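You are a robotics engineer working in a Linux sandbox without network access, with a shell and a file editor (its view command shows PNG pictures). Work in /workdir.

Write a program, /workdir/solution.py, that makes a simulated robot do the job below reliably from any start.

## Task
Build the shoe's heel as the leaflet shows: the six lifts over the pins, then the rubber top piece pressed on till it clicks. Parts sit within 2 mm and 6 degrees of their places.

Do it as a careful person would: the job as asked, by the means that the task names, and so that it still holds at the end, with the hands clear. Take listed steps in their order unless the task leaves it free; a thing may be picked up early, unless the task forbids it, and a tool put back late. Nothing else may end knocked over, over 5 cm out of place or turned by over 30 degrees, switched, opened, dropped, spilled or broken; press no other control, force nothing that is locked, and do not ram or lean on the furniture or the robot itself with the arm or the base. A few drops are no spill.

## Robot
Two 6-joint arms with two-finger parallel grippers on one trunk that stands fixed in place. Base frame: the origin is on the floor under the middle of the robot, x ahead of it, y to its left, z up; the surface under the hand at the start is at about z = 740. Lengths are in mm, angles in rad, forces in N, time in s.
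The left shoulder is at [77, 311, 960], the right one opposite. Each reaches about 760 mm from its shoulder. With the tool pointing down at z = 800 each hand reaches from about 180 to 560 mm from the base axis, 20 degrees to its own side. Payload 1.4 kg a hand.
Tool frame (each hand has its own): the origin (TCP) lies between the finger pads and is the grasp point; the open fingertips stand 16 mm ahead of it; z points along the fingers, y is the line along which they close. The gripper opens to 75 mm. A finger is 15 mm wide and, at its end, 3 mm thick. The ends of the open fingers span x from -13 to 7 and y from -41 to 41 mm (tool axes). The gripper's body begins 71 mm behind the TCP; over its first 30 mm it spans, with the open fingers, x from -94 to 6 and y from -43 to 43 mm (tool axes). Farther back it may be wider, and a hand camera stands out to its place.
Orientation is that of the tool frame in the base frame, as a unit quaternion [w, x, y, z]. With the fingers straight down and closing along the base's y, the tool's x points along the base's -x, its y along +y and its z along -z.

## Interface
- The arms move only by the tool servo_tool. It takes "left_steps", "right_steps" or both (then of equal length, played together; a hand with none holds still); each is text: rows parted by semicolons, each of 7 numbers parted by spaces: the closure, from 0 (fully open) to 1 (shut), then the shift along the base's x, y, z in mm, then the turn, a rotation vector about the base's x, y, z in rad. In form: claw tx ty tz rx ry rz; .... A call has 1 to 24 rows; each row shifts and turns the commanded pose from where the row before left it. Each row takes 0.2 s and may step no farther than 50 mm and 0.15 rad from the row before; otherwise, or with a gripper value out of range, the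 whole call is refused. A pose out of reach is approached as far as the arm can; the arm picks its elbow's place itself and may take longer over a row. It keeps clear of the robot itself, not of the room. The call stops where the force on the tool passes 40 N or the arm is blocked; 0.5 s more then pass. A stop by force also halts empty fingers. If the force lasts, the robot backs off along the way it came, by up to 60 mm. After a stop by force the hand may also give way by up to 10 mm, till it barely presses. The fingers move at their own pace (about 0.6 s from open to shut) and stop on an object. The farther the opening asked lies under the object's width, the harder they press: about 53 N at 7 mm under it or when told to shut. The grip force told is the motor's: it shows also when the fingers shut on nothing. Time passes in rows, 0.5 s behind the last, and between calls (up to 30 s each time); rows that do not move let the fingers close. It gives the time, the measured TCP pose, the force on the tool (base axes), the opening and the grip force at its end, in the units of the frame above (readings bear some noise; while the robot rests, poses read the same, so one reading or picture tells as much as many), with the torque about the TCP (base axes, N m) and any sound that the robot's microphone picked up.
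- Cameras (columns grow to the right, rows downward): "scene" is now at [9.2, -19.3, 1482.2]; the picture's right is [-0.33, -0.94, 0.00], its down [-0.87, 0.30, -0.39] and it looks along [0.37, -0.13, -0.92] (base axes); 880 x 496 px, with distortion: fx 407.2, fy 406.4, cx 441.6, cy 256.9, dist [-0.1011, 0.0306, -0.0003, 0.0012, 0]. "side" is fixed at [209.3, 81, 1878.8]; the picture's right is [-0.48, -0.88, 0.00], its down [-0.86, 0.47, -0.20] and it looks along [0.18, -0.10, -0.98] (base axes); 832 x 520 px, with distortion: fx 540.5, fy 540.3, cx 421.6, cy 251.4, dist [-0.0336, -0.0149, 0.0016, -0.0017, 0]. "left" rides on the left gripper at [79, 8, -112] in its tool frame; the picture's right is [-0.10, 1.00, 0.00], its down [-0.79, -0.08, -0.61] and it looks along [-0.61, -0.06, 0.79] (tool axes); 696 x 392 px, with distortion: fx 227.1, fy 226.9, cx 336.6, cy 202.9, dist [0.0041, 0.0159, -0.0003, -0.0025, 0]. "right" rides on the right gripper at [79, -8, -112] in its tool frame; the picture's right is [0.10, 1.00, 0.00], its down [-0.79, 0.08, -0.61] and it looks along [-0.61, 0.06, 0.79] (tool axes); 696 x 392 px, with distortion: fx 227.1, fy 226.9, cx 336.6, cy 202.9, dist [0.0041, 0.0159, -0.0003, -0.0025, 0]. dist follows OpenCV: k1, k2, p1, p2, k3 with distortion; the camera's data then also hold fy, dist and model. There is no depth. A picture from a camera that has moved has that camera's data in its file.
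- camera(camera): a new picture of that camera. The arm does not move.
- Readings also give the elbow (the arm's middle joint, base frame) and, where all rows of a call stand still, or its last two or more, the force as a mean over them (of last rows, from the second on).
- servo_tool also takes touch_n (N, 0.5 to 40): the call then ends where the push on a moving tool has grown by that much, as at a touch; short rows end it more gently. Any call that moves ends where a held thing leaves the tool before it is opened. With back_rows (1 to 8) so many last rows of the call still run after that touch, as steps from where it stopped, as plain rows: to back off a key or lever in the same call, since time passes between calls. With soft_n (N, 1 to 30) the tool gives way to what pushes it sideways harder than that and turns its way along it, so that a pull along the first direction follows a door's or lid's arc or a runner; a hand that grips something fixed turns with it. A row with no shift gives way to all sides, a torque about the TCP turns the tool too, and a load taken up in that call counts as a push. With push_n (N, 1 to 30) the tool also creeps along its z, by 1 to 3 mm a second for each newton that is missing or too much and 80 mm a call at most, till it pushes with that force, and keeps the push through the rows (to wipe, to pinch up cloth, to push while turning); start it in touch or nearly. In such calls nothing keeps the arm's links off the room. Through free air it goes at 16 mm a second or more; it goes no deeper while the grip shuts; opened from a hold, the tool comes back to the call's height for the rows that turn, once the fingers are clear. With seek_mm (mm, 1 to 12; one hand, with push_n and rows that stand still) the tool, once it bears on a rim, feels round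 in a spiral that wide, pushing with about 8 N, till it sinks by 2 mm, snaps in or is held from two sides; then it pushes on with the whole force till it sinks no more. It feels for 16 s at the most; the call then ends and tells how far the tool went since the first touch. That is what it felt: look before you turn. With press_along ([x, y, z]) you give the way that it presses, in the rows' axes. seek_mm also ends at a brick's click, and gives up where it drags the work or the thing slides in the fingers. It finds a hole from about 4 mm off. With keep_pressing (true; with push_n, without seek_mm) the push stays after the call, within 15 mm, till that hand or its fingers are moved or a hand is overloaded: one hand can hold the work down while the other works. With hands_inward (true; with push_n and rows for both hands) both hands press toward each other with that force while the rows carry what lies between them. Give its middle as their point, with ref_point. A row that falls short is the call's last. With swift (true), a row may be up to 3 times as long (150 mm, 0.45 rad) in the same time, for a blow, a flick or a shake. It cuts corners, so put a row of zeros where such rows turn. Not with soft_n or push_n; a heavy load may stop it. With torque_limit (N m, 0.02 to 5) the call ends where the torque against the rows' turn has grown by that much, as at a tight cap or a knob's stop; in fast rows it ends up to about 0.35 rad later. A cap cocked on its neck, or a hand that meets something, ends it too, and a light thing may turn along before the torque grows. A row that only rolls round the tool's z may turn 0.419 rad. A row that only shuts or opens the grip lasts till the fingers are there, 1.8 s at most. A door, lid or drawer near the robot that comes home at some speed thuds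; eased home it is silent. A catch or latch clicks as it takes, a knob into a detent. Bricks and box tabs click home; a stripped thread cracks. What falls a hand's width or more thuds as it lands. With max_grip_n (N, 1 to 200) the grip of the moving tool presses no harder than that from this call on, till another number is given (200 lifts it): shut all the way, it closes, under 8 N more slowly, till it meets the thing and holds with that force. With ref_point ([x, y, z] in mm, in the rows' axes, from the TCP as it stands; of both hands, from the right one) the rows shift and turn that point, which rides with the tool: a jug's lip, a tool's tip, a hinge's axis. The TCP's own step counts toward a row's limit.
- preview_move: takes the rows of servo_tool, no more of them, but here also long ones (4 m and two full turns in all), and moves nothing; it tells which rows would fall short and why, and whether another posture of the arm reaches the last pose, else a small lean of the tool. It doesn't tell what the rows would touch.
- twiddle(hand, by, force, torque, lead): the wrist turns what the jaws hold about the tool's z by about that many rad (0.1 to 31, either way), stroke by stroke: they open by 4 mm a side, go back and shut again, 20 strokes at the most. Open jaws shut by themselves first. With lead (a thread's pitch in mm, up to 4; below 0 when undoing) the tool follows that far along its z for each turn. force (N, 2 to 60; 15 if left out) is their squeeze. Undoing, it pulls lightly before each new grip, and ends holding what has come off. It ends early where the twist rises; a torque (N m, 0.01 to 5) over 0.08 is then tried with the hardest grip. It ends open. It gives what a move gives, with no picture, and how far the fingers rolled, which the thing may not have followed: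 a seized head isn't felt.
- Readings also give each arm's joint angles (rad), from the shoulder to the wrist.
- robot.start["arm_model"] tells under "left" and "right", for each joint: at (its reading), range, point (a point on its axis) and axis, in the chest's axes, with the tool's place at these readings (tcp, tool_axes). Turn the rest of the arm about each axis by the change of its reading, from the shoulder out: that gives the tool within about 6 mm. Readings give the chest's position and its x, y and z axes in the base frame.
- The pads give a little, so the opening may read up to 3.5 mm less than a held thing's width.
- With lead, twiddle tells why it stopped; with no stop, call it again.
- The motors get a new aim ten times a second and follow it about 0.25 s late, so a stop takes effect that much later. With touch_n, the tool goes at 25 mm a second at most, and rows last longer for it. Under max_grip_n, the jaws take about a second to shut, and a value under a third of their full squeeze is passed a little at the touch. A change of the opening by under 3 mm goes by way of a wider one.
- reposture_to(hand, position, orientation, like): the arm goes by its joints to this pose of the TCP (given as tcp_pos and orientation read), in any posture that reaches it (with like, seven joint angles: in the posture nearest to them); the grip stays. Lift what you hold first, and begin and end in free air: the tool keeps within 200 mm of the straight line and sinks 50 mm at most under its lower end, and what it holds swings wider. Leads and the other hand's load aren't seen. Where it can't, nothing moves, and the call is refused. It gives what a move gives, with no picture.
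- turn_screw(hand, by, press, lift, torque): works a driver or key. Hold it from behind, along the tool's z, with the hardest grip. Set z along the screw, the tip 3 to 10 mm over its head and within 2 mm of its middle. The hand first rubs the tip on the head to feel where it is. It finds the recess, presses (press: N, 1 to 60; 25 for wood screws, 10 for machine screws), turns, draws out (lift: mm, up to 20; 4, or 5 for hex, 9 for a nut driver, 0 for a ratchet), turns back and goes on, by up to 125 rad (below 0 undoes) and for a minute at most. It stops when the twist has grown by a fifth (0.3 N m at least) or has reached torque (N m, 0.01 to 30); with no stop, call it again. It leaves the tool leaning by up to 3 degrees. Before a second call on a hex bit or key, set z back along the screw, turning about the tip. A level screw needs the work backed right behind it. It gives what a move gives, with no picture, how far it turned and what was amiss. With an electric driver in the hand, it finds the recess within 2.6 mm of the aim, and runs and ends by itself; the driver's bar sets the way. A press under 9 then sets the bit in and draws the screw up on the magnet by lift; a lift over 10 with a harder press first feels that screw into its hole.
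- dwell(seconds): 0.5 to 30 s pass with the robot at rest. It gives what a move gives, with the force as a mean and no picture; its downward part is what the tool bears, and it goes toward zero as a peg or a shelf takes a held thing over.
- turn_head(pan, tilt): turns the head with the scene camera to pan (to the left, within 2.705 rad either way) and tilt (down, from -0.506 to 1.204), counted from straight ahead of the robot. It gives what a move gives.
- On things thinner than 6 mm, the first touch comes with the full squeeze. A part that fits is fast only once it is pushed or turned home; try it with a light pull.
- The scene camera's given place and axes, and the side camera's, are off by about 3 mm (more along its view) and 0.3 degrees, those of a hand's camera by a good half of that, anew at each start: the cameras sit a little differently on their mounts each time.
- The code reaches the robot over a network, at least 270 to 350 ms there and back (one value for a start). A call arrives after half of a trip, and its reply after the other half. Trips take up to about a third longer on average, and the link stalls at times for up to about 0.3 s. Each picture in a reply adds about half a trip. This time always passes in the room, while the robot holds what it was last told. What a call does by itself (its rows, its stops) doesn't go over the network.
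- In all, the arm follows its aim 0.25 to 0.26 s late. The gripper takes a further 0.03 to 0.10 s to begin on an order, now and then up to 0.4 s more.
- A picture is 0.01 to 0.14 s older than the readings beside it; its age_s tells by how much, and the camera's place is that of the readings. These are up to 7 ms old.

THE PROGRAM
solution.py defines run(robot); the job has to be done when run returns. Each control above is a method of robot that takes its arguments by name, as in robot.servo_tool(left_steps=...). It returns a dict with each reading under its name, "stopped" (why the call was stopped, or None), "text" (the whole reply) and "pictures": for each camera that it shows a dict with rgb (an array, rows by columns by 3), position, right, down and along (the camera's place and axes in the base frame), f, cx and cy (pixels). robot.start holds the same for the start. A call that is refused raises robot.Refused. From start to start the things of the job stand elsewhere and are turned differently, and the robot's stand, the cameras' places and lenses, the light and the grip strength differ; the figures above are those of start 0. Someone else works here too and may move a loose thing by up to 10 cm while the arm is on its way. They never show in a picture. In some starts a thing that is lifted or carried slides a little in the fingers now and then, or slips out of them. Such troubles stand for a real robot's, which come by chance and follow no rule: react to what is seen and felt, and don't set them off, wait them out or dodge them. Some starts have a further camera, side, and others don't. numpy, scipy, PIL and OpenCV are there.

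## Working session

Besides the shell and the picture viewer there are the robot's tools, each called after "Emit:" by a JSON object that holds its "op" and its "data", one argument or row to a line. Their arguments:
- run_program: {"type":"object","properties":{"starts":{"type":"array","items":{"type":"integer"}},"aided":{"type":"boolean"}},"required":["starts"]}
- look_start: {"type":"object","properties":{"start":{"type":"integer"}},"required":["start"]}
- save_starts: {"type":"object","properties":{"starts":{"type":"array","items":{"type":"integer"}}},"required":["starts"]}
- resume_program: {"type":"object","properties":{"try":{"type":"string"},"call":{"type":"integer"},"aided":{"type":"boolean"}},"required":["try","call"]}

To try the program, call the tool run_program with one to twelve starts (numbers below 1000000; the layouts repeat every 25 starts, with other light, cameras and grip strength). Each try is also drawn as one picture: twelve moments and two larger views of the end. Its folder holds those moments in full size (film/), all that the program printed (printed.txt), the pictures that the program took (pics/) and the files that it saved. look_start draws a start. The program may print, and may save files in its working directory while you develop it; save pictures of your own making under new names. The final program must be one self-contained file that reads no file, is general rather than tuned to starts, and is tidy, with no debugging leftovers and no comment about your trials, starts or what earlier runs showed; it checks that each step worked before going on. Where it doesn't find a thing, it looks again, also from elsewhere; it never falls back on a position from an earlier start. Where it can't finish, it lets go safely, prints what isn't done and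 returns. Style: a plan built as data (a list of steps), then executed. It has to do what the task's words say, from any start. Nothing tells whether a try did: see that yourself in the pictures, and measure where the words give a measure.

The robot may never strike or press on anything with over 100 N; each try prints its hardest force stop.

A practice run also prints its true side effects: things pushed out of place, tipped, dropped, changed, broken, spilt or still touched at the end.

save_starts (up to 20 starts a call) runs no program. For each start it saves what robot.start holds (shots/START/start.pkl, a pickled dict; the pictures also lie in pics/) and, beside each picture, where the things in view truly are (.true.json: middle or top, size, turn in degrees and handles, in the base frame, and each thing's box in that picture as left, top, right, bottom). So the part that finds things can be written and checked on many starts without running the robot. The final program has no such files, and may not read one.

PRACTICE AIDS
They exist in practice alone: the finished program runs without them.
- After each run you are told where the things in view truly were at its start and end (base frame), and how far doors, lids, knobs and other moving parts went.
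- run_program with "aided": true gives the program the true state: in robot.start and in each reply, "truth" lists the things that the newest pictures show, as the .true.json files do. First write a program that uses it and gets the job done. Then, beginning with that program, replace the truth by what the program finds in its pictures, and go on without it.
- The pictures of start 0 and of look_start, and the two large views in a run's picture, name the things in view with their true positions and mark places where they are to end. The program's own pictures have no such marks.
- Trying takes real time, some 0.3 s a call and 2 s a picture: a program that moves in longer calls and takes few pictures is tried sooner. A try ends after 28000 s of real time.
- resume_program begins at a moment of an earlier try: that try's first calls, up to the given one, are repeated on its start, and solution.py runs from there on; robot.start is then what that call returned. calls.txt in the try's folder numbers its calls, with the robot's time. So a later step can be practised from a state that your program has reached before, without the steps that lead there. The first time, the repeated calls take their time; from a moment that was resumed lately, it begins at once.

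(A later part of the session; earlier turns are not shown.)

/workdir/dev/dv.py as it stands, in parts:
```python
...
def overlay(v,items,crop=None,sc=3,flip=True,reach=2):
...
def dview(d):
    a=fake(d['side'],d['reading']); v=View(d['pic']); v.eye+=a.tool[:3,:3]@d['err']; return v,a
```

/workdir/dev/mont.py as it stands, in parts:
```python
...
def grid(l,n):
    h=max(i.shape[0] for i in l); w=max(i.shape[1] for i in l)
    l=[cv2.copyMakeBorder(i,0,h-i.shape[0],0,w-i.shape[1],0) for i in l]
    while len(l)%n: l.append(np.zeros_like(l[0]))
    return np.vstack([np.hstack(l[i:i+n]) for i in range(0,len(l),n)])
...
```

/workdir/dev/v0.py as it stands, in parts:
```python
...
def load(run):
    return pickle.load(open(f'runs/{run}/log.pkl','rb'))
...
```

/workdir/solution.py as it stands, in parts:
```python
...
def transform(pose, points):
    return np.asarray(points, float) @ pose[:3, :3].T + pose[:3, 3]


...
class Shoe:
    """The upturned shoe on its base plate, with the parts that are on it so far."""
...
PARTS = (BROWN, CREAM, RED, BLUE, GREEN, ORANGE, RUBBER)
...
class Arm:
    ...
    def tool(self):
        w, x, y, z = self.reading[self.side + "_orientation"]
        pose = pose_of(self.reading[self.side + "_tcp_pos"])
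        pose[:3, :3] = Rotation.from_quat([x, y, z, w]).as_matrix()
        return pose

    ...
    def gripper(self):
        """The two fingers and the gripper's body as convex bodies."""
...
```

Emit:
{"op": "run_program", "data": {
  "starts": [1,2,3,4,5,12],
  "aided": true
}}

```text
start 1: the program ran to its end; ended at 1118 s after 579 calls; force stops 1, the hardest at 42 N; side effects: none; picture: runs/013_start1/film.png
truly, at the start (base frame, mm): upturned shoe middle [575.0, -44.0, 820.0], turned -105.0 degrees; brown heel lift middle [539.0, -359.0, 761.0], turned -85.0 degrees; cream heel lift middle [466.0, 280.0, 761.0], turned -115.0 degrees; red heel lift middle [454.0, -261.0, 761.0], turned -78.0 degrees; blue heel lift middle [537.0, 169.0, 761.0], turned -108.0 degrees; green heel lift middle [449.0, 190.0, 761.0], turned -93.0 degrees; orange heel lift middle [548.0, -268.0, 761.0], turned -102.0 degrees; rubber top piece middle [560.0, 259.0, 762.0], turned -103.0 degrees; heel lift board middle [495.0, -310.0, 749.0], turned -93.0 degrees; cream tray middle [383.0, 735.0, 757.0], turned -90.0 degrees; heel lift board middle [500.0, 225.0, 749.0], turned -103.0 degrees
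truly, at the end (base frame, mm): upturned shoe middle [575.0, -44.0, 820.0], turned -105.0 degrees; brown heel lift middle [487.0, -20.0, 861.0], turned -105.0 degrees; cream heel lift middle [487.0, -20.0, 867.0], turned -105.0 degrees; red heel lift middle [488.0, -21.0, 873.0], turned -105.0 degrees; blue heel lift middle [489.0, -21.0, 879.0], turned -105.0 degrees; green heel lift middle [490.0, -21.0, 885.0], turned -105.0 degrees; orange heel lift middle [491.0, -21.0, 891.0], turned -105.0 degrees; rubber top piece middle [307.0, 32.0, 744.0], turned -83.0 degrees; heel lift board middle [500.0, 225.0, 749.0], turned -103.0 degrees; cream tray middle [383.0, 735.0, 757.0], turned -90.0 degrees; heel lift board middle [495.0, -310.0, 749.0], turned -93.0 degrees
   OFF AIM [-12.15  21.24  28.5    0.1    0.09   0.04]
SETBACK 221 the right arm stopped: stopped in row 7 (right hand): the force on the tool passed its limit at 42 N (the readings are from after the stop
   OFF AIM [ 2.41  2.02  7.51  0.   -0.04  0.  ]
   OFF AIM [-3.16 -5.78 -8.32 -0.02  0.01 -0.  ]
SETBACK 507 the rubber top piece does not go onto the pins
   OFF AIM [-0.67  2.48  8.41  0.01  0.    0.  ]
   OFF AIM [-5.47 17.18 32.11  0.09  0.08  0.07]
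   OFF AIM [  3.2  -10.5  -31.9   -0.05  -0.05  -0.05]
   OFF AIM [ 3.3  -7.7  -8.4  -0.05 -0.04 -0.  ]
   OFF AIM [-8.3   5.85 55.73  0.04 -0.03  0.02]
   OFF AIM [-1.6   1.57  8.37 -0.   -0.    0.01]
SETBACK 531 the rubber top piece is not held by its sides
   OFF AIM [-7.15 10.8  58.27  0.05 -0.04  0.01]
   OFF AIM [-2.89 -0.05  8.73  0.   -0.01  0.  ]
SETBACK 547 the rubber top piece is not held by its sides
   OFF AIM [-7.62 10.33 56.31  0.03 -0.03  0.01]
   OFF AIM [-1.81  2.12  8.92  0.01 -0.01  0.  ]
SETBACK 563 the rubber top piece is not held by its sides
   OFF AIM [-6.73 13.36 58.02  0.04 -0.04  0.02]
   OFF AIM [-2.69 -0.54  7.7  -0.   -0.01 -0.  ]
SETBACK 579 the rubber top piece is not held by its sides
end: calls 579 t 1117.8

start 2: the program ran to its end; ended at 932 s after 459 calls; force stops 0; side effects: none; picture: runs/013_start2/film.png
truly, at the start (base frame, mm): upturned shoe middle [574.0, -13.0, 820.0], turned -91.0 degrees; brown heel lift middle [518.0, -376.0, 761.0], turned -96.0 degrees; cream heel lift middle [450.0, 258.0, 761.0], turned -88.0 degrees; red heel lift middle [453.0, -264.0, 761.0], turned -89.0 degrees; blue heel lift middle [563.0, 191.0, 761.0], turned -81.0 degrees; green heel lift middle [474.0, 170.0, 761.0], turned -66.0 degrees; orange heel lift middle [545.0, -288.0, 761.0], turned -113.0 degrees; rubber top piece middle [544.0, 281.0, 762.0], turned -76.0 degrees; heel lift board middle [505.0, 224.0, 749.0], turned -76.0 degrees; heel lift board middle [485.0, -320.0, 749.0], turned -104.0 degrees
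truly, at the end (base frame, mm): upturned shoe middle [574.0, -13.0, 820.0], turned -91.0 degrees; brown heel lift middle [483.0, -11.0, 861.0], turned -91.0 degrees; cream heel lift middle [484.0, -11.0, 867.0], turned -91.0 degrees; red heel lift middle [485.0, -11.0, 873.0], turned -91.0 degrees; blue heel lift middle [485.0, -12.0, 879.0], turned -91.0 degrees; green heel lift middle [486.0, -11.0, 885.0], turned -91.0 degrees; orange heel lift middle [487.0, -12.0, 891.0], turned -90.0 degrees; rubber top piece middle [488.0, -12.0, 899.0], turned -91.0 degrees; heel lift board middle [485.0, -320.0, 749.0], turned -104.0 degrees; cream tray middle [383.0, 735.0, 757.0], turned -90.0 degrees; heel lift board middle [505.0, 224.0, 749.0], turned -76.0 degrees
   SOUND heard: snap
end: calls 459 t 931.7

start 3: the program ran to its end; ended at 558 s after 280 calls; force stops 0; side effects: none; picture: runs/013_start3/film.png
truly, at the start (base frame, mm): upturned shoe middle [582.0, -55.0, 820.0], turned -96.0 degrees; brown heel lift middle [530.0, -351.0, 761.0], turned -79.0 degrees; cream heel lift middle [455.0, 262.0, 761.0], turned -97.0 degrees; red heel lift middle [436.0, -262.0, 761.0], turned -72.0 degrees; blue heel lift middle [556.0, 178.0, 761.0], turned -90.0 degrees; green heel lift middle [465.0, 172.0, 761.0], turned -75.0 degrees; orange heel lift middle [530.0, -259.0, 761.0], turned -96.0 degrees; rubber top piece middle [551.0, 270.0, 762.0], turned -85.0 degrees; cream tray middle [383.0, 735.0, 757.0], turned -90.0 degrees; heel lift board middle [482.0, -307.0, 749.0], turned -87.0 degrees; heel lift board middle [504.0, 220.0, 749.0], turned -85.0 degrees
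truly, at the end (base frame, mm): upturned shoe middle [582.0, -55.0, 820.0], turned -96.0 degrees; brown heel lift middle [491.0, -46.0, 861.0], turned -95.0 degrees; cream heel lift middle [492.0, -46.0, 867.0], turned -95.0 degrees; red heel lift middle [493.0, -46.0, 873.0], turned -95.0 degrees; blue heel lift middle [494.0, -46.0, 879.0], turned -95.0 degrees; green heel lift middle [495.0, -46.0, 885.0], turned -96.0 degrees; orange heel lift middle [495.0, -46.0, 891.0], turned -95.0 degrees; rubber top piece middle [496.0, -46.0, 899.0], turned -96.0 degrees; heel lift board middle [482.0, -307.0, 749.0], turned -87.0 degrees; cream tray middle [383.0, 735.0, 757.0], turned -90.0 degrees; heel lift board middle [504.0, 220.0, 749.0], turned -85.0 degrees
   SOUND heard: snap
end: calls 280 t 557.4

start 4: the program ran to its end; ended at 1399 s after 733 calls; force stops 0; side effects: none; picture: runs/013_start4/film.png
truly, at the start (base frame, mm): upturned shoe middle [571.0, -61.0, 820.0], turned -96.0 degrees; brown heel lift middle [559.0, -366.0, 761.0], turned -66.0 degrees; cream heel lift middle [460.0, 273.0, 761.0], turned -108.0 degrees; red heel lift middle [446.0, -302.0, 761.0], turned -59.0 degrees; blue heel lift middle [544.0, 172.0, 761.0], turned -101.0 degrees; green heel lift middle [453.0, 182.0, 761.0], turned -86.0 degrees; orange heel lift middle [537.0, -277.0, 761.0], turned -83.0 degrees; rubber top piece middle [556.0, 263.0, 762.0], turned -96.0 degrees; heel lift board middle [502.0, -335.0, 749.0], turned -74.0 degrees; cream tray middle [383.0, 735.0, 757.0], turned -90.0 degrees; heel lift board middle [500.0, 223.0, 749.0], turned -96.0 degrees
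truly, at the end (base frame, mm): upturned shoe middle [571.0, -61.0, 820.0], turned -96.0 degrees; brown heel lift middle [480.0, -51.0, 861.0], turned -96.0 degrees; cream heel lift middle [480.0, -51.0, 867.0], turned -96.0 degrees; red heel lift middle [482.0, -52.0, 873.0], turned -96.0 degrees; blue heel lift middle [482.0, -52.0, 879.0], turned -96.0 degrees; green heel lift middle [483.0, -52.0, 885.0], turned -96.0 degrees; orange heel lift middle [484.0, -52.0, 891.0], turned -96.0 degrees; rubber top piece middle [485.0, -52.0, 899.0], turned -96.0 degrees; heel lift board middle [502.0, -335.0, 749.0], turned -74.0 degrees; cream tray middle [383.0, 735.0, 757.0], turned -90.0 degrees; heel lift board middle [500.0, 223.0, 749.0], turned -96.0 degrees
   OFF AIM [-2.8  -4.6  -6.44 -0.02  0.01 -0.  ]
   OFF AIM [-2.74 -4.35 -8.92 -0.02  0.02 -0.  ]
SETBACK 351 the orange lift sticks on the pins
SETBACK 546 the rubber top piece does not click
   OFF AIM [ 5.39  0.43 23.29  0.01 -0.05  0.  ]
   OFF AIM [ -8.69  -9.78 -33.73  -0.05   0.05  -0.01]
   OFF AIM [ 2.31 10.02 11.07  0.04  0.    0.  ]
SETBACK 641 the rubber top piece does not click
   OFF AIM [ 7.11  2.97 23.94  0.02 -0.06  0.01]
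   OFF AIM [ -7.59  -7.56 -30.09  -0.04   0.06  -0.01]
   OFF AIM [ 0.2   6.1   5.6   0.02  0.   -0.02]
   SOUND heard: snap
end: calls 733 t 1399.3

start 5: the program ran to its end; ended at 605 s after 287 calls; force stops 0; side effects: none; picture: runs/013_start5/film.png
truly, at the start (base frame, mm): upturned shoe middle [595.0, -27.0, 820.0], turned -90.0 degrees; brown heel lift middle [578.0, -372.0, 761.0], turned -74.0 degrees; cream heel lift middle [484.0, 277.0, 761.0], turned -95.0 degrees; red heel lift middle [475.0, -294.0, 761.0], turned -67.0 degrees; blue heel lift middle [588.0, 197.0, 761.0], turned -88.0 degrees; green heel lift middle [497.0, 187.0, 761.0], turned -73.0 degrees; orange heel lift middle [569.0, -281.0, 761.0], turned -91.0 degrees; rubber top piece middle [579.0, 289.0, 762.0], turned -83.0 degrees; cream tray middle [433.0, 735.0, 757.0], turned -90.0 degrees
truly, at the end (base frame, mm): upturned shoe middle [595.0, -27.0, 820.0], turned -90.0 degrees; brown heel lift middle [503.0, -26.0, 861.0], turned -90.0 degrees; cream heel lift middle [504.0, -26.0, 867.0], turned -89.0 degrees; red heel lift middle [505.0, -26.0, 873.0], turned -89.0 degrees; blue heel lift middle [505.0, -27.0, 879.0], turned -89.0 degrees; green heel lift middle [506.0, -27.0, 885.0], turned -91.0 degrees; orange heel lift middle [507.0, -26.0, 891.0], turned -90.0 degrees; rubber top piece middle [508.0, -26.0, 899.0], turned -90.0 degrees; heel lift board middle [526.0, -333.0, 749.0], turned -82.0 degrees; cream tray middle [433.0, 735.0, 757.0], turned -90.0 degrees; heel lift board middle [534.0, 237.0, 749.0], turned -83.0 degrees
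   OFF AIM [-3.25 -5.08 -8.12 -0.02  0.02  0.  ]
   OFF AIM [ -2.5   -4.08 -10.09  -0.01   0.01  -0.  ]
   SOUND heard: snap
end: calls 287 t 604.7

start 12: the program ran to its end; ended at 616 s after 297 calls; force stops 0; side effects: none; picture: runs/013_start12/film.png
truly, at the start (base frame, mm): upturned shoe middle [563.0, -57.0, 820.0], turned -72.0 degrees; brown heel lift middle [536.0, -385.0, 761.0], turned -83.0 degrees; cream heel lift middle [455.0, 272.0, 761.0], turned -103.0 degrees; red heel lift middle [447.0, -291.0, 761.0], turned -76.0 degrees; blue heel lift middle [547.0, 179.0, 761.0], turned -96.0 degrees; green heel lift middle [456.0, 181.0, 761.0], turned -81.0 degrees; orange heel lift middle [542.0, -294.0, 761.0], turned -100.0 degrees; rubber top piece middle [551.0, 272.0, 762.0], turned -91.0 degrees; cream tray middle [383.0, 735.0, 757.0], turned -90.0 degrees; heel lift board middle [491.0, -338.0, 749.0], turned -91.0 degrees; heel lift board middle [499.0, 226.0, 749.0], turned -91.0 degrees
truly, at the end (base frame, mm): upturned shoe middle [563.0, -57.0, 820.0], turned -72.0 degrees; brown heel lift middle [476.0, -84.0, 861.0], turned -72.0 degrees; cream heel lift middle [476.0, -84.0, 867.0], turned -72.0 degrees; red heel lift middle [477.0, -84.0, 873.0], turned -72.0 degrees; blue heel lift middle [478.0, -84.0, 879.0], turned -72.0 degrees; green heel lift middle [479.0, -84.0, 885.0], turned -72.0 degrees; orange heel lift middle [479.0, -83.0, 891.0], turned -70.0 degrees; rubber top piece middle [480.0, -83.0, 899.0], turned -72.0 degrees; heel lift board middle [491.0, -338.0, 749.0], turned -91.0 degrees; cream tray middle [383.0, 735.0, 757.0], turned -90.0 degrees; heel lift board middle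 [499.0, 226.0, 749.0], turned -91.0 degrees
   OFF AIM [-2.77 -3.85 -7.87 -0.02  0.01 -0.  ]
   OFF AIM [ -4.24  -5.71 -10.52  -0.02   0.01   0.  ]
   SOUND heard: snap
end: calls 297 t 616.3
```

```bash
cd /workdir; ls -la --time-style=full-iso runs/013*/printed.txt
```

```text
-rw-r--r-- 1 agent agent 1213 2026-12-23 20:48:56.697736746 +0000 runs/013_start1/printed.txt
-rw-r--r-- 1 agent agent  148 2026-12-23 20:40:04.927901752 +0000 runs/013_start12/printed.txt
-rw-r--r-- 1 agent agent   44 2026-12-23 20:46:20.555531243 +0000 runs/013_start2/printed.txt
-rw-r--r-- 1 agent agent   44 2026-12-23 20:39:13.750304532 +0000 runs/013_start3/printed.txt
-rw-r--r-- 1 agent agent  592 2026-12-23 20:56:10.860017608 +0000 runs/013_start4/printed.txt
-rw-r--r-- 1 agent agent  148 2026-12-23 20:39:49.266859666 +0000 runs/013_start5/printed.txt
```

```bash
cd /workdir
grep -n "SETBACK" runs/013_start1/out.txt | cut -c1-300; n=$(grep -n "SETBACK 221" runs/013_start1/out.txt | cut -d: -f1); sed -n "$((n-22)),$((n+14))p" runs/013_start1/out.txt | cut -c1-200;  n=$(grep -n "SETBACK 507" runs/013_start1/out.txt | cut -d: -f1); echo; awk "NR>$n-150 && NR<$n+40" runs/013_start1/out.txt | cut -c1-160 | awk '!/feel/ || NR%4==0'
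```

```text
200:SETBACK 221 the right arm stopped: stopped in row 7 (right hand): the force on the tool passed its limit at 42 N (the readings are from after the stop) (hand on the robot's body); the commanded pose is now the measured one
468:SETBACK 507 the rubber top piece does not go onto the pins
484:SETBACK 531 the rubber top piece is not held by its sides
495:SETBACK 547 the rubber top piece is not held by its sides
506:SETBACK 563 the rubber top piece is not held by its sides
517:SETBACK 579 the rubber top piece is not held by its sides
   feel [-5.5  -3.15] [-3.79 -1.59  0.15] [-4.3 -4.4 -4. ]
   feel [-4.3  -2.36] [-2.89 -2.13 -0.05] [-3.8 -2.  -1. ]
   feel [-3.1  -1.29] [-2.5  -0.59 -7.34] [-1.2 -1.6 -0.8]
== seat red lift call 185
  hold 51.6 [-0.16 -0.3   1.42] [0.2 0.2 0.2] 0.79 tip [ 4.53 -0.32 -1.38]
  heel [490.64 -28.69 855.46] [ -2.5   3.5 -15.7] 0.73
  rel [-2.16 -1.09 -7.09] [ 0.4 -1.3 -0.1] true [487.0, -21.0, 896.0] -15 0
  seat [ -1.55  -1.29 -28.37] -28.0 [-2.2 -2.2 -0.4]
== check red lift call 191
  heel [488.57 -28.3  858.07] [ -2.5   4.4 -15.7] 0.74
  SEATED [ 0.39 -0.46 -4.02] [ 0.3 -1.8 -0.2] 0.84 tint 0.17 true [487.0, -21.0, 873.0] -15 0
== fetch blue lift call 194
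locate blue lift [538.31 170.58 758.  ] [ -0.    0.  -16.8] 0.92 true [537.0, 169.0, 761.0] -18 0
relay left 0 [ 6.11  0.   17.43] [180.  20. 180.] [320.   0. 740.] [  0.    0.  -14.8]
  sight left [536.56 167.97 758.26] [  1.1   0.1 -20.1] 0.86 tint 0.03 true [537.0, 169.0, 761.0] -18 0
  sight left [536.5  167.29 758.27] [  0.3  -0.3 -20. ] 0.89 tint 0.04 true [537.0, 169.0, 761.0] -18 0
   settle [ 0.48  0.03 -0.43]
  put down True [320.05  -3.04 743.09] [ -0.4  -0.2 -14.9]
locate blue lift [316.67   2.47 757.98] [  0.    0.  -13.7] 0.70 true [323.0, 1.0, 743.0] -13 0
  sight right [324.93  -8.4  737.7 ] [ -2.7   1.8 -13.8] 0.87 tint 0.04 true [323.0, 1.0, 743.0] -13 0
   OFF AIM [-12.15  21.24  28.5    0.1    0.09   0.04]
  sight right [326.92  -8.96 737.13] [ -2.7   1.7 -14. ] 0.87 tint 0.05 true [323.0, 1.0, 743.0] -13 0
SETBACK 221 the right arm stopped: stopped in row 7 (right hand): the force on the tool passed its limit at 42 N (the readings are from after the stop) (hand on the robot's body); the commanded pose i
== fetch blue lift call 225
locate blue lift [317.04   2.43 757.19] [ -0.    0.  -13.7] 0.70 true [323.0, 1.0, 743.0] -13 0
  sight right [324.75  -9.07 737.1 ] [ -2.7   1.8 -13.9] 0.87 tint 0.03 true [323.0, 1.0, 743.0] -13 0
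   OFF AIM [ 2.41  2.02  7.51  0.   -0.04  0.  ]
  sight right [327.24  -6.98 737.11] [ -2.6   2.  -14. ] 0.86 tint 0.16 true [323.0, 1.0, 743.0] -13 0
   settle [1.09 0.59 0.5 ]
   settle [0.89 0.89 0.6 ]
   settle [0.69 0.89 0.4 ]
   settle [0.69 0.59 0.4 ]
   OFF AIM [-3.16 -5.78 -8.32 -0.02  0.01 -0.  ]
== carry blue lift call 237
  hold 49.2 [0.78 1.78 0.64] [ 0.1  0.  -0.3] 0.85 tip [ 4.76 -0.94 -0.18]
  heel [488.79 -30.15 856.64] [ -2.3   4.1 -16.2] 0.82
  rel [-0.55  6.36 24.81] [0.3 0.1 0.6] true [490.0, -15.0, 928.0] -14 2

   feel [ 5.3 -1.1] [ 4.28  1.12 -0.13] [-8.3 -6.6 -2.1]
   feel [ 0.5  -3.52] [ 3.87  1.86 -0.04] [-5.1 -5.9 -0.9]
   feel [-4.3  -5.34] [ 1.23 -0.43 -0.25] [-0.8 -2.   0.7]
   settle [ 0.15  1.   -1.32]
  hold 44.6 [-0.13 -0.49 -0.02] [-0.2  0.2 -0.1] 0.84 tip [ 4.52 -0.39 -1.15]
  heel [491.19 -29.82 855.31] [ -2.4   2.9 -15.8] 0.83
  rel [-0.72  1.41  4.89] [-0.2  0.2  0. ] true [492.0, -20.0, 906.0] -15 1
   settle [-0.71 -0.67 -2.62]
   settle [ 0.29 -0.07  1.08]
   start [0.8  0.02 5.08]
   feel [1.7  0.05] [1.57 0.   0.17] [-4.7 -4.7 -0.2]
   feel [5.3  0.15] [5.44 2.91 0.15] [-2.9 -2.8  0.2]
   feel [ 0.5  -6.04] [3.63 0.   0.14] [2.8 2.6 1.4]
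   feel [-4.3  -5.65] [-0.33 -1.71 -0.16] [-2.6 -2.5 -0.6]
   feel [-7.9  -4.36] [-3.17 -1.23 -0.26] [-4.3 -4.3 -1.5]
   feel [-3.1  -1.07] [-2.11 -1.67  0.06] [-3.9 -2.7 -0.8]
== seat orange lift call 393
  hold 44.6 [-0.33  0.54  0.41] [-0.1  0.   0.1] 0.82 tip [ 4.84 -0.93 -1.57]
  heel [492.98 -29.24 854.85] [ -2.5   2.7 -15.9] 0.83
  rel [-3.1  -0.58 -6.55] [0.3 0.1 0.3] true [491.0, -21.0, 895.0] -14 0
  seat [-3.68 -0.59 -8.56] -10.0 [-0.3 -0.2  0.4]
== check orange lift call 399
  heel [488.31 -29.36 857.99] [ -2.5   4.4 -15.9] 0.74
  SEATED [-0.76 -0.19 -3.36] [ 0.2 -1.6 -0.3] 0.90 tint 0.13 true [491.0, -21.0, 891.0] -15 0
== fetch rubber top piece call 402
locate rubber top piece [557.78 260.67 758.56] [ -0.   -0.  -12.4] 0.83 true [560.0, 259.0, 762.0] -13 0
relay left 0 [ 6.11  0.   19.93] [180.  20. 180.] [320.   0. 740.] [  0.    0.  -14.8]
  sight left [557.46 258.95 757.7 ] [  0.3  -0.1 -14.9] 0.96 tint 0.02 true [560.0, 259.0, 762.0] -13 0
  sight left [557.12 258.69 757.54] [  0.8  -0.3 -14.9] 0.95 tint 0.06 true [560.0, 259.0, 762.0] -13 0
   settle [-1.13  1.23 -2.6 ]
   settle [ 0.67 -0.67  1.1 ]
   settle [-0.83  0.33 -1.1 ]
   settle [0.67 0.23 0.6 ]
  put down True [320.36  -0.94 741.77] [  0.1  -0.1 -14.9]
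locate rubber top piece [317.9    4.73 757.97] [  0.    0.1 -13.4] 0.85 true [327.0, 3.0, 744.0] -13 0
  sight right [325.37  -6.89 737.56] [ -2.5   1.9 -13.6] 0.94 tint 0.05 true [327.0, 3.0, 744.0] -13 0
  sight right [328.31  -5.1  737.07] [ -2.8   1.7 -13.9] 0.95 tint 0.18 true [327.0, 3.0, 744.0] -13 0
   settle [-0.71  2.22  3.24]
   settle [ 0.19 -1.18 -0.96]
   settle [-0.41 -0.18  0.14]
== carry rubber top piece call 437
  hold 42.2 [0.09 0.78 0.29] [-0.4 -0.3 -0.2] 0.84 tip [ 4.49 -1.08  2.29]
  heel [489.52 -30.34 855.73] [ -2.5   3.7 -16.1] 0.86
  rel [-1.93  1.64 22.47] [-0.4 -0.2  0. ] true [489.0, -20.0, 927.0] -15 2
== thread rubber top piece call 440
   settle [-0.23 -0.06 -1.72]
  hold 42.2 [-0.27 -0.32  0.35] [-0.   0.  -0.3] 0.80 tip [ 4.76 -0.74  1.94]
  heel [490.95 -29.32 855.09] [ -2.4   3.3 -16. ] 0.88
  rel [-1.21 -1.91  5.27] [-0.6  0.2 -0.4] true [491.0, -23.0, 909.0] -15 2
   settle [-0.02  0.33  0.06]
   start [1.58 0.27 4.07]
   feel [ 4.1  -0.65] [ 2.41  0.29 -0.36] [-4.4 -2.1  0.4]
   feel [ 8.9  -1.73] [ 5.6   1.25 -0.45] [-3.4 -0.9  0.3]
   feel [ 5.3  -3.63] [ 5.89  1.3  -0.46] [-3.6 -2.8 -1.6]
   feel [ 0.5  -6.16] [ 4.87  0.22 -0.76] [-2.4 -1.6  0.4]
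   feel [-4.3  -5.06] [ 1.81 -1.15 -0.78] [-2.4 -2.   0.3]
   feel [-9.1 -4.1] [-3.15  0.24 -1.59] [-4.4 -4.  -1.4]
   settle [ 0.02  0.06 -0.44]
  hold 42.2 [ 0.17 -0.18 -0.46] [0.1 0.1 0.1] 0.81 tip [ 4.59 -0.57  2.4 ]
  heel [490.97 -29.5  854.7 ] [ -2.4   3.3 -16. ] 0.85
  rel [0.12 0.08 5.48] [ 0.3 -0.1  0.2] true [493.0, -21.0, 909.0] -15 1
   settle [ 0.14 -0.08 -0.51]
   start [ 1.82 -0.03  3.49]
   feel [2.9  0.13] [ 2.72  0.57 -0.33] [-3.9 -3.7 -0.2]
   feel [7.7  0.93] [ 5.01  0.94 -0.42] [-4.9 -2.8  0.3]
   feel [ 6.5  -1.32] [ 5.48  1.66 -0.63] [-10.9  -7.7  -2.5]
   feel [ 1.7  -6.21] [ 5.37  1.23 -0.35] [-4.  -3.4 -2.1]
   feel [-3.1  -7.22] [ 1.44 -1.77 -0.55] [-2.5 -2.1 -1.3]
   feel [-7.9  -4.66] [-1.63 -1.91 -0.66] [-0.9 -0.8  0.1]
   feel [-6.7  -2.61] [-2.63 -1.86 -0.25] [-3.2 -3.8 -0.3]
   feel [-1.9   1.05] [-1.25 -2.04  0.07] [-5.4 -2.6 -0.1]
   feel [2.9 1.2] [ 2.19  1.81 -0.43] [-7.  -5.  -0.7]
   feel [ 7.7  -2.28] [ 4.79  1.8  -0.32] [-5.4 -2.9  0. ]
SETBACK 507 the rubber top piece does not go onto the pins
   OFF AIM [-0.67  2.48  8.41  0.01  0.    0.  ]
   OFF AIM [-5.47 17.18 32.11  0.09  0.08  0.07]
  put down True [308.84  21.9  778.32] [6.  6.4 5.4]
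   OFF AIM [  3.2  -10.5  -31.9   -0.05  -0.05  -0.05]
   OFF AIM [ 3.3  -7.7  -8.4  -0.05 -0.04 -0.  ]
== fetch rubber top piece call 519
locate rubber top piece [298.98  31.88 757.23] [-0.   0.   7.1] 0.84 true [307.0, 32.0, 744.0] 7 0
  sight right [306.16  20.99 736.01] [-2.2  2.6  5.9] 0.95 tint 0.09 true [307.0, 32.0, 744.0] 7 0
   OFF AIM [-8.3   5.85 55.73  0.04 -0.03  0.02]
  sight right [306.35  20.75 736.  ] [-2.1  2.6  5.9] 0.95 tint 0.09 true [307.0, 32.0, 744.0] 7 0
   settle [-8.5   6.23 69.83]
   settle [-8.5   6.23 69.83]
   settle [-8.5   6.23 69.83]
   settle [-8.5   6.33 69.83]
   OFF AIM [-1.6   1.57  8.37 -0.   -0.    0.01]
SETBACK 531 the rubber top piece is not held by its sides
== fetch rubber top piece call 535
locate rubber top piece [298.98  31.93 757.24] [0. 0. 7.] 0.83 true [307.0, 32.0, 744.0] 7 0
  sight right [306.15  20.94 735.95] [-1.9  2.4  5.9] 0.96 tint 0.08 true [307.0, 32.0, 744.0] 7 0
   OFF AIM [-7.15 10.8  58.27  0.05 -0.04  0.01]
  sight right [306.35  20.65 736.17] [-2.3  2.7  5.8] 0.94 tint 0.09 true [307.0, 32.0, 744.0] 7 0
   settle [-7.93 11.36 72.27]
   settle [-7.93 11.36 72.27]
   settle [-7.93 11.36 72.27]
   settle [-7.93 11.26 72.17]
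   OFF AIM [-2.89 -0.05  8.73  0.   -0.01  0.  ]
SETBACK 547 the rubber top piece is not held by its sides
== fetch rubber top piece call 551
locate rubber top piece [298.99  31.94 757.24] [0.  0.  6.8] 0.83 true [307.0, 32.0, 744.0] 7 0
  sight right [305.75  21.05 736.21] [-1.8  2.6  5.7] 0.95 tint 0.08 true [307.0, 32.0, 744.0] 7 0
   OFF AIM [-7.62 10.33 56.31  0.03 -0.03  0.01]
  sight right [306.9   20.34 736.52] [-1.9  2.5  5.9] 0.95 tint 0.08 true [307.0, 32.0, 744.0] 7 0
   settle [-8.63 10.99 70.01]
   settle [-8.63 10.99 70.11]
   settle [-8.63 10.99 70.11]
   settle [-8.53 11.09 70.11]
   OFF AIM [-1.81  2.12  8.92  0.01 -0.01  0.  ]
SETBACK 563 the rubber top piece is not held by its sides
== fetch rubber top piece call 567
```

```bash
cd /workdir && (python dev/extract.py 013_start1 013_start3 013_start5 > tmp/e1.txt 2>&1 &  python dev/extract.py 013_start2 013_start4 013_start12; wait; cat tmp/e1.txt); for s in 1 2 3 4 5 12; do echo "--- $s"; grep -A3 "^== seat\|^== press" runs/013_start$s/out.txt | grep "rel\|heel" | paste - - | cut -c1-150; grep SEATED runs/013_start$s/out.txt | cut -c1-60; done
```

```text
Traceback (most recent call last):
  File "/workdir/dev/extract.py", line 18, in <module>
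    for n in ('measure','sight','check_hold'): wrap(n)
                                               ~~~~^^^
  File "/workdir/dev/extract.py", line 7, in wrap
    f=getattr(Job,name)
AttributeError: type object 'Job' has no attribute 'check_hold'
--- 1
  heel [488.69 -28.55 854.48] [ -2.3   2.3 -15.6] 0.85	  rel [ 1.28 -0.74 -7.37] [ 0.4 -0.3 -0.2] true [486.0, -20.0, 894.0] -15 1
  heel [489.63 -28.   857.11] [ -2.5   4.2 -15.7] 0.70	  rel [ -1.37  -0.37 -10.82] [-0.4 -0.2 -0.2] true [487.0, -20.0, 893.0] -15 1
  heel [490.64 -28.69 855.46] [ -2.5   3.5 -15.7] 0.73	  rel [-2.16 -1.09 -7.09] [ 0.4 -1.3 -0.1] true [487.0, -21.0, 896.0] -15 0
  heel [491.45 -28.34 854.34] [ -2.5   3.4 -15.8] 0.74	  rel [-3.39 -1.2  -4.78] [ 1.  -1.6 -0.4] true [488.0, -21.0, 897.0] -15 1
  heel [490.89 -28.15 854.32] [ -2.3   3.8 -16. ] 0.83	  rel [-2.64 -1.02 -4.49] [ 1.2 -1.6 -0.1] true [489.0, -21.0, 898.0] -15 1
  heel [492.98 -29.24 854.85] [ -2.5   2.7 -15.9] 0.83	  rel [-3.1  -0.58 -6.55] [0.3 0.1 0.3] true [491.0, -21.0, 895.0] -14 0
  SEATED [ 2.52  0.47 -1.31] [ 0.1  0.1 -0.7] 0.73 tint 0.15
  SEATED [ 0.3   0.27 -3.35] [ 0.1 -1.1 -0.2] 0.76 tint 0.19
  SEATED [ 0.39 -0.46 -4.02] [ 0.3 -1.8 -0.2] 0.84 tint 0.17
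  SEATED [-0.5  -0.59 -3.34] [ 0.1 -1.6 -0.2] 0.84 tint 0.21
  SEATED [ 0.7  -0.09 -4.39] [ 0.1 -1.8 -0.3] 0.69 tint 0.13
  SEATED [-0.76 -0.19 -3.36] [ 0.2 -1.6 -0.3] 0.90 tint 0.13
--- 2
  heel [484.67  -6.8  863.45] [-0.1  0.1  0.7] 0.66	  rel [ -0.45  -0.32 -10.07] [-0.2  0.1  0.2] true [483.0, -12.0, 893.0] -1 1
  heel [485.35  -7.04 863.17] [-0.1  0.   0.5] 0.69	  rel [-1.88 -0.64 -6.81] [ 0.1 -0.2 -0.1] true [483.0, -12.0, 896.0] -1 0
  heel [486.11  -6.68 862.18] [ 0.  -0.5  0.4] 0.76	  rel [-2.69 -0.51 -5.29] [ 1.1 -1.1 -0.5] true [484.0, -12.0, 897.0] -2 1
  heel [486.06  -6.64 862.22] [ 0.1 -0.3  0.4] 0.83	  rel [-2.91 -0.31 -4.41] [ 0.5  0.4 -0.8] true [485.0, -12.0, 897.0] -2 1
  heel [485.8   -6.53 862.48] [ 0.  -0.   0.2] 0.84	  rel [-1.79 -0.79 -5.14] [ 0.8 -1.2 -0.3] true [485.0, -12.0, 897.0] -2 1
  heel [485.87  -6.77 862.28] [ 0.1 -0.3  0.4] 0.83	  rel [-3.51 -0.5  -4.89] [-0.2 -0.2 -0.5] true [486.0, -12.0, 897.0] -1 0
  heel [487.06  -7.16 862.01] [-0.  -0.4  0.2] 0.83	  rel [-1.47 -0.49 -4.49] [ 0.1 -0.9 -0.1] true [488.0, -12.0, 899.0] -1 0
  SEATED [ 1.25  0.48 -3.75] [ 0.2 -1.5 -0.2] 0.69 tint 0.15
  SEATED [ 0.14  0.44 -2.77] [ 0.2 -0.9 -0.2] 0.78 tint 0.19
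  SEATED [ 0.47  0.41 -3.32] [ 0.1 -1.2 -0.4] 0.82 tint 0.19
  SEATED [-0.39 -0.29 -3.77] [ 0.1 -1.6 -0.8] 0.80 tint 0.12
  SEATED [ 0.55 -0.07 -3.96] [ 0.  -1.4 -0.7] 0.67 tint 0.12
  SEATED [-1.34 -0.57 -2.68] [ 0.2 -1.2  0.7] 0.88 tint 0.11
  SEATED [-0.58 -0.41 -2.09] [ 0.2 -1.5 -0.2] 0.94 tint 0.15
--- 3
  heel [492.32 -43.42 859.85] [ 1.8  0.2 -8.2] 0.86	  rel [ 1.47 -0.16 -9.55] [ 0.1 -0.1  0.1] true [490.0, -46.0, 893.0] -5 0
  heel [492.05 -43.28 860.08] [ 1.7  0.2 -8.3] 0.86	  rel [ 0.7  -0.31 -9.4 ] [-0.1 -0.  -0.3] true [491.0, -46.0, 892.0] -6 0
  heel [492.16 -43.18 859.93] [ 1.8  0.3 -8.3] 0.86	  rel [  1.28   0.23 -10.76] [-0.2 -0.4 -0.5] true [492.0, -46.0, 891.0] -6 0
  heel [492.82 -43.58 859.82] [ 1.8  0.1 -8.4] 0.87	  rel [ 0.25 -0.27 -9.26] [ 0.4 -0.1 -0.5] true [493.0, -46.0, 892.0] -6 1
  heel [491.85 -42.71 859.88] [ 1.8  0.5 -8.4] 0.87	  rel [ 0.93 -0.23 -8.81] [ 0.   0.  -0.3] true [494.0, -47.0, 893.0] -6 0
  heel [492.54 -43.72 860.01] [ 1.8  0.6 -8.5] 0.86	  rel [-0.13 -0.2  -9.49] [-0.  -0.   0.2] true [495.0, -47.0, 892.0] -5 0
  heel [492.22 -42.85 859.67] [ 1.8  0.6 -8.4] 0.86	  rel [ 2.07 -0.12 -3.23] [ 0.2 -0.5 -0.2] true [496.0, -47.0, 900.0] -6 1
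  SEATED [ 1.78 -0.19 -1.43] [-0.3  0.6 -0.1] 0.71 tint 0.15
  SEATED [ 0.62 -0.37 -0.18] [-0.1  1.2 -0.2] 0.77 tint 0.15
  SEATED [ 1.8   0.58 -0.94] [-0.2  0.5  0.1] 0.81 tint 0.15
  SEATED [ 0.11 -0.31  0.5 ] [-0.4  1.2 -0.2] 0.67 tint 0.14
  SEATED [ 1.39  0.24 -0.95] [-0.4  0.7 -0.7] 0.66 tint 0.09
  SEATED [ 0.54 -0.15 -0.63] [0.3 0.1 0. ] 0.86 tint 0.11 tr
  SEATED [ 1.65 -0.23 -0.63] [ 0.1 -0.3 -0.1] 0.90 tint 0.12
--- 4
  heel [477.89 -54.93 856.82] [ 0.9  3.1 -3.8] 0.77	  rel [ 1.8   0.24 -8.05] [0.3 0.2 0.1] true [480.0, -51.0, 894.0] -6 0
  heel [478.95 -53.28 858.72] [ 0.9  4.6 -3.8] 0.52	  rel [-2.33 -0.6  -6.58] [-0.3 -0.3 -0.6] true [480.0, -51.0, 897.0] -7 1
  heel [480.   -53.65 856.93] [ 0.7  4.3 -3.8] 0.64	  rel [-2.25 -0.46 -7.8 ] [ 1.2 -3.1 -0.6] true [481.0, -52.0, 895.0] -7 2
  heel [480.81 -53.42 856.01] [ 0.7  3.1 -3.6] 0.64	  rel [-2.57  0.34 -7.91] [ 0.8 -2.4 -0.1] true [482.0, -51.0, 894.0] -6 2
  heel [480.73 -53.54 856.37] [ 0.8  3.4 -3.9] 0.78	  rel [-2.12 -0.26 -7.38] [-0.2 -0.3 -1. ] true [483.0, -51.0, 894.0] -6 0
  heel [479.74 -53.36 855.99] [ 0.7  4.1 -3.9] 0.73	  rel [ 0.14 -1.01  0.88] [ 1.1 -2.6 -0.1] true [487.0, -52.0, 903.0] -6 2
  heel [481.09 -53.2  856.09] [ 0.7  3.5 -3.9] 0.68	  rel [-3.49 -0.83 -5.55] [ 0.4 -0.4  0.4] true [484.0, -52.0, 896.0] -6 0
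  heel [478.8  -52.1  856.02] [ 0.8  4.  -3.7] 0.68	  rel [ 1.43 -3.48 -0.15] [ 0.6 -2.9 -1.1] true [487.0, -55.0, 904.0] -7 1
  heel [479.07 -50.35 857.38] [-1.9  3.6 -3.8] 0.59	  rel [11.04 -3.14 -0.87] [ 4.5 -2.7 -0.1] true [495.0, -48.0, 904.0] -6 3
  heel [479.71 -52.81 856.26] [ 0.7  3.9 -3.8] 0.73	  rel [-1.44 -0.28 -1.83] [ 0.6 -3.  -0.3] true [484.0, -52.0, 903.0] -7 2
  SEATED [ 2.2   0.34 -1.36] [-0.2  1.  -0.2] 0.62 tint 0.16
  SEATED [-0.3  -0.16 -3.31] [-0.5 -0.3 -0.1] 0.73 tint 0.15
  SEATED [ 0.38 -0.46 -3.77] [ 0.  -0.9 -0.6] 0.72 tint 0.13
  SEATED [-0.31  0.28 -4.04] [ 0.  -0.6  0.7] 0.73 tint 0.12
  SEATED [ 0.82  0.16 -5.51] [-0.4 -0.4  0.6] 0.61 tint 0.10
  SEATED [-0.81  0.19 -3.63] [ 0.1 -1.4  0. ] 0.84 tint 0.14
  SEATED [-0.33 -0.33 -3.35] [-0.1 -1.8 -0.1] 0.87 tint 0.15
--- 5
  heel [504.76 -30.79 855.48] [-2.   1.3  2.6] 0.81	  rel [ 2.5  -0.5  -9.97] [ 0.6 -0.8 -0.3] true [502.0, -27.0, 892.0] 0 1
  heel [504.97 -31.45 855.78] [-2.   1.4  2.5] 0.84	  rel [ 1.04 -0.37 -5.83] [ 0.5 -0.5 -0.1] true [503.0, -26.0, 896.0] 1 1
  heel [505.05 -30.38 854.88] [-2.1  1.2  2.6] 0.84	  rel [ 1.92 -0.46 -7.16] [ 0.7 -0.5  0.4] true [504.0, -27.0, 895.0] 1 1
  heel [504.82 -31.29 855.56] [-2.1  1.6  2.4] 0.81	  rel [ 1.04 -0.7  -8.88] [ 0.1 -0.9 -0.5] true [505.0, -27.0, 893.0] 0 1
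  heel [504.52 -31.76 855.56] [-2.   1.9  2.3] 0.85	  rel [ 1.65 -0.34 -6.29] [ 0.6 -0.5 -0.1] true [506.0, -27.0, 896.0] -1 1
  heel [504.89 -31.33 855.36] [-1.9  1.8  2.3] 0.83	  rel [ 0.   -0.79 -7.63] [0.1 0.1 0.2] true [506.0, -27.0, 894.0] 0 0
  heel [504.79 -31.44 855.49] [-1.9  1.7  2.3] 0.83	  rel [ 3.37  0.47 -3.46] [ 0.8 -0.9  0.4] true [508.0, -26.0, 901.0] 0 1
  SEATED [ 2.75  0.38 -1.72] [-0.3  0.6 -0.2] 0.71 tint 0.19
  SEATED [ 1.45  0.22 -0.51] [-0.1  0.9  0.9] 0.72 tint 0.26
  SEATED [ 2.57  0.42 -1.36] [0.  0.4 0.9] 0.77 tint 0.22 tr
  SEATED [ 1.14 -0.1  -1.05] [0.  0.3 0.9] 0.77 tint 0.22 tr
  SEATED [ 2.4  -0.12 -1.81] [-0.1  0.2 -1. ] 0.71 tint 0.17
  SEATED [ 0.96  0.12 -0.69] [-0.1  0.3  0.1] 0.80 tint 0.19
  SEATED [ 2.39  0.03 -1.01] [ 0.1 -0.  -0.4] 0.90 tint 0.20
--- 12
  heel [475.51 -75.12 863.92] [ 4.2 -2.5 13.4] 0.74	  rel [ 2.05  0.47 -9.48] [0.2 1.2 0.1] true [475.0, -85.0, 893.0] 18 0
  heel [475.86 -75.37 863.51] [ 4.1 -2.4 13.3] 0.81	  rel [ 1.2   0.46 -9.03] [ 0.1 -0.4 -0.1] true [476.0, -85.0, 893.0] 18 1
  heel [475.74 -75.23 863.91] [ 4.3 -2.5 13.5] 0.77	  rel [  1.92   1.03 -10.47] [ 0.1 -0.4  0.4] true [476.0, -84.0, 892.0] 18 1
  heel [475.53 -74.84 864.33] [ 4.3 -2.4 13.6] 0.80	  rel [ 1.03  0.92 -8.88] [ 0.3 -0.4  0.2] true [477.0, -84.0, 893.0] 19 1
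  heel [475.3  -74.71 865.02] [ 4.6 -1.7 13.6] 0.79	  rel [ 4.68  1.04 -8.68] [0.1 0.2 0.1] true [479.0, -84.0, 893.0] 18 4
  heel [475.22 -74.62 863.72] [ 4.3 -1.7 13.5] 0.78	  rel [ 0.03  0.59 -8.22] [-0.1  0.1 -0.2] true [479.0, -83.0, 893.0] 17 1
  heel [475.57 -75.22 864.04] [ 4.4 -1.1 13.4] 0.79	  rel [ 2.91  0.6  -4.89] [ 0.  -1.9 -0.3] true [480.0, -83.0, 900.0] 18 0
  SEATED [ 0.82  0.01 -2.77] [-0.5 -3.9 -0.9] 0.59 tint 0.08
  SEATED [ 0.65 -0.1  -0.28] [0.1 1.5 0.4] 0.77 tint 0.06 tr
  SEATED [ 0.97  0.19 -0.57] [-0.4  1.5 -0.2] 0.69 tint 0.09
  SEATED [-0.12 -0.07  0.02] [-0.2  1.9  0.4] 0.62 tint 0.06
  SEATED [ 2.51  0.26 -2.04] [-0.2  0.9 -0. ] 0.61 tint 0.07
  SEATED [-0.84 -0.11 -0.23] [-0.   0.1  1.6] 0.67 tint 0.08
  SEATED [ 2.01 -0.22 -1.87] [-0.1 -0.2 -0.6] 0.86 tint 0.06Traceback (most recent call last):
  File "/workdir/dev/extract.py", line 18, in <module>
    for n in ('measure','sight','check_hold'): wrap(n)
                                               ~~~~^^^
  File "/workdir/dev/extract.py", line 7, in wrap
    f=getattr(Job,name)
AttributeError: type object 'Job' has no attribute 'check_hold'
```

View /workdir/start0/pics/000_side.png

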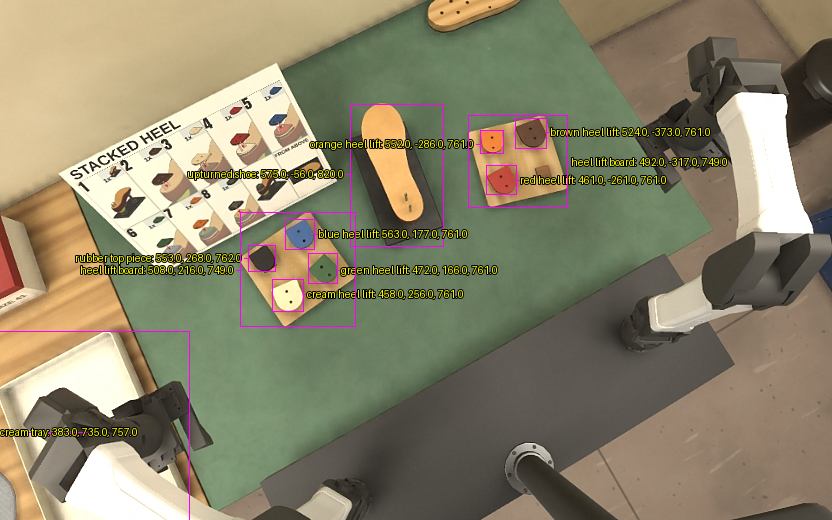

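```bash
cd /workdir && cat > dev/extract.py <<'E'
# replay a run offline and collect the inputs of measure/sight/check
import sys,pickle,io,contextlib,time
for run_ in sys.argv[1:]:
    G={}; src=open(f'/workdir/runs/{run_}/solution.py').read(); exec(src,G)
    p=G['Proxy'](None,f'/workdir/runs/{run_}/log.pkl',10**6); Job=G['Job']; D=[]
    def wrap(name):
        f=getattr(Job,name)
        def g(s,*a,**k):
            arm=a[0] if name=='sight' else s.right; part=a[1] if name=='sight' else a[0]
            d=dict(kind=name,caller=sys._getframe(1).f_code.co_name,call=p.count+1,side=arm.side,reading=arm.reading,err=arm.camera_error.copy(),layer=part.layer,heel0=s.heel,hold0=arm.hold,n=len(s.shoe.stack),args=a[2:],kw=k,scene=s.shoe_pose)
            try: r=f(s,*a,**k)
            finally:
                n_,k_,r_=p.log[min(d['call'],len(p.log)-1)]
                if n_=='camera': d.update(pic=r_['pictures'][arm.side],truth=r_.get('truth'),heel=s.heel,hold=arm.hold); D.append(d)
            if name=='sight': d['pose']=r
            return r
        setattr(Job,name,g)
    for n in ('measure','sight','check'): wrap(n)
    t=time.time()
    with contextlib.redirect_stdout(io.StringIO()): G['_run'](p)
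    print(run_,len(D),p.count,'%.0fs'%(time.time()-t)); pickle.dump(D,open(f'/workdir/tmp/ex_{run_}.pkl','wb'))
E
export OMP_NUM_THREADS=1 OPENBLAS_NUM_THREADS=1; (python dev/extract.py 013_start1 013_start3 013_start5 > tmp/e1.txt 2>&1 &  python dev/extract.py 013_start2 013_start4 013_start12; wait; cat tmp/e1.txt)
cat > dev/t1.py <<'E'
exec(open('dev/dv.py').read())
l=[]
for s,lay in ((1,0),(1,2),(4,2)):
    D=pickle.load(open(f'tmp/ex_013_start{s}.pkl','rb'))
    d=[d for d in D if d['kind']=='measure' and d['layer']==lay and d['caller']=='thread'][0]
    v,a=dview(d); part=PARTS[d['layer']]; shoe=Shoe(); shoe.stack=list(PARTS[:d['n']]); P=a.tool@d['hold']
    l.append(overlay(v,[(part,P,[]),(shoe,d['heel'],a.gripper()+[transform(P,part.body)])],(265,5,420,250),3.2))
cv2.imwrite('tmp/a.png',grid(l,3))
E
python dev/t1.py
```

```text
013_start2 53 459 27s
013_start4 70 733 31s
013_start12 50 297 25s
013_start1 62 579 32s
013_start3 50 280 26s
013_start5 50 287 24s
```

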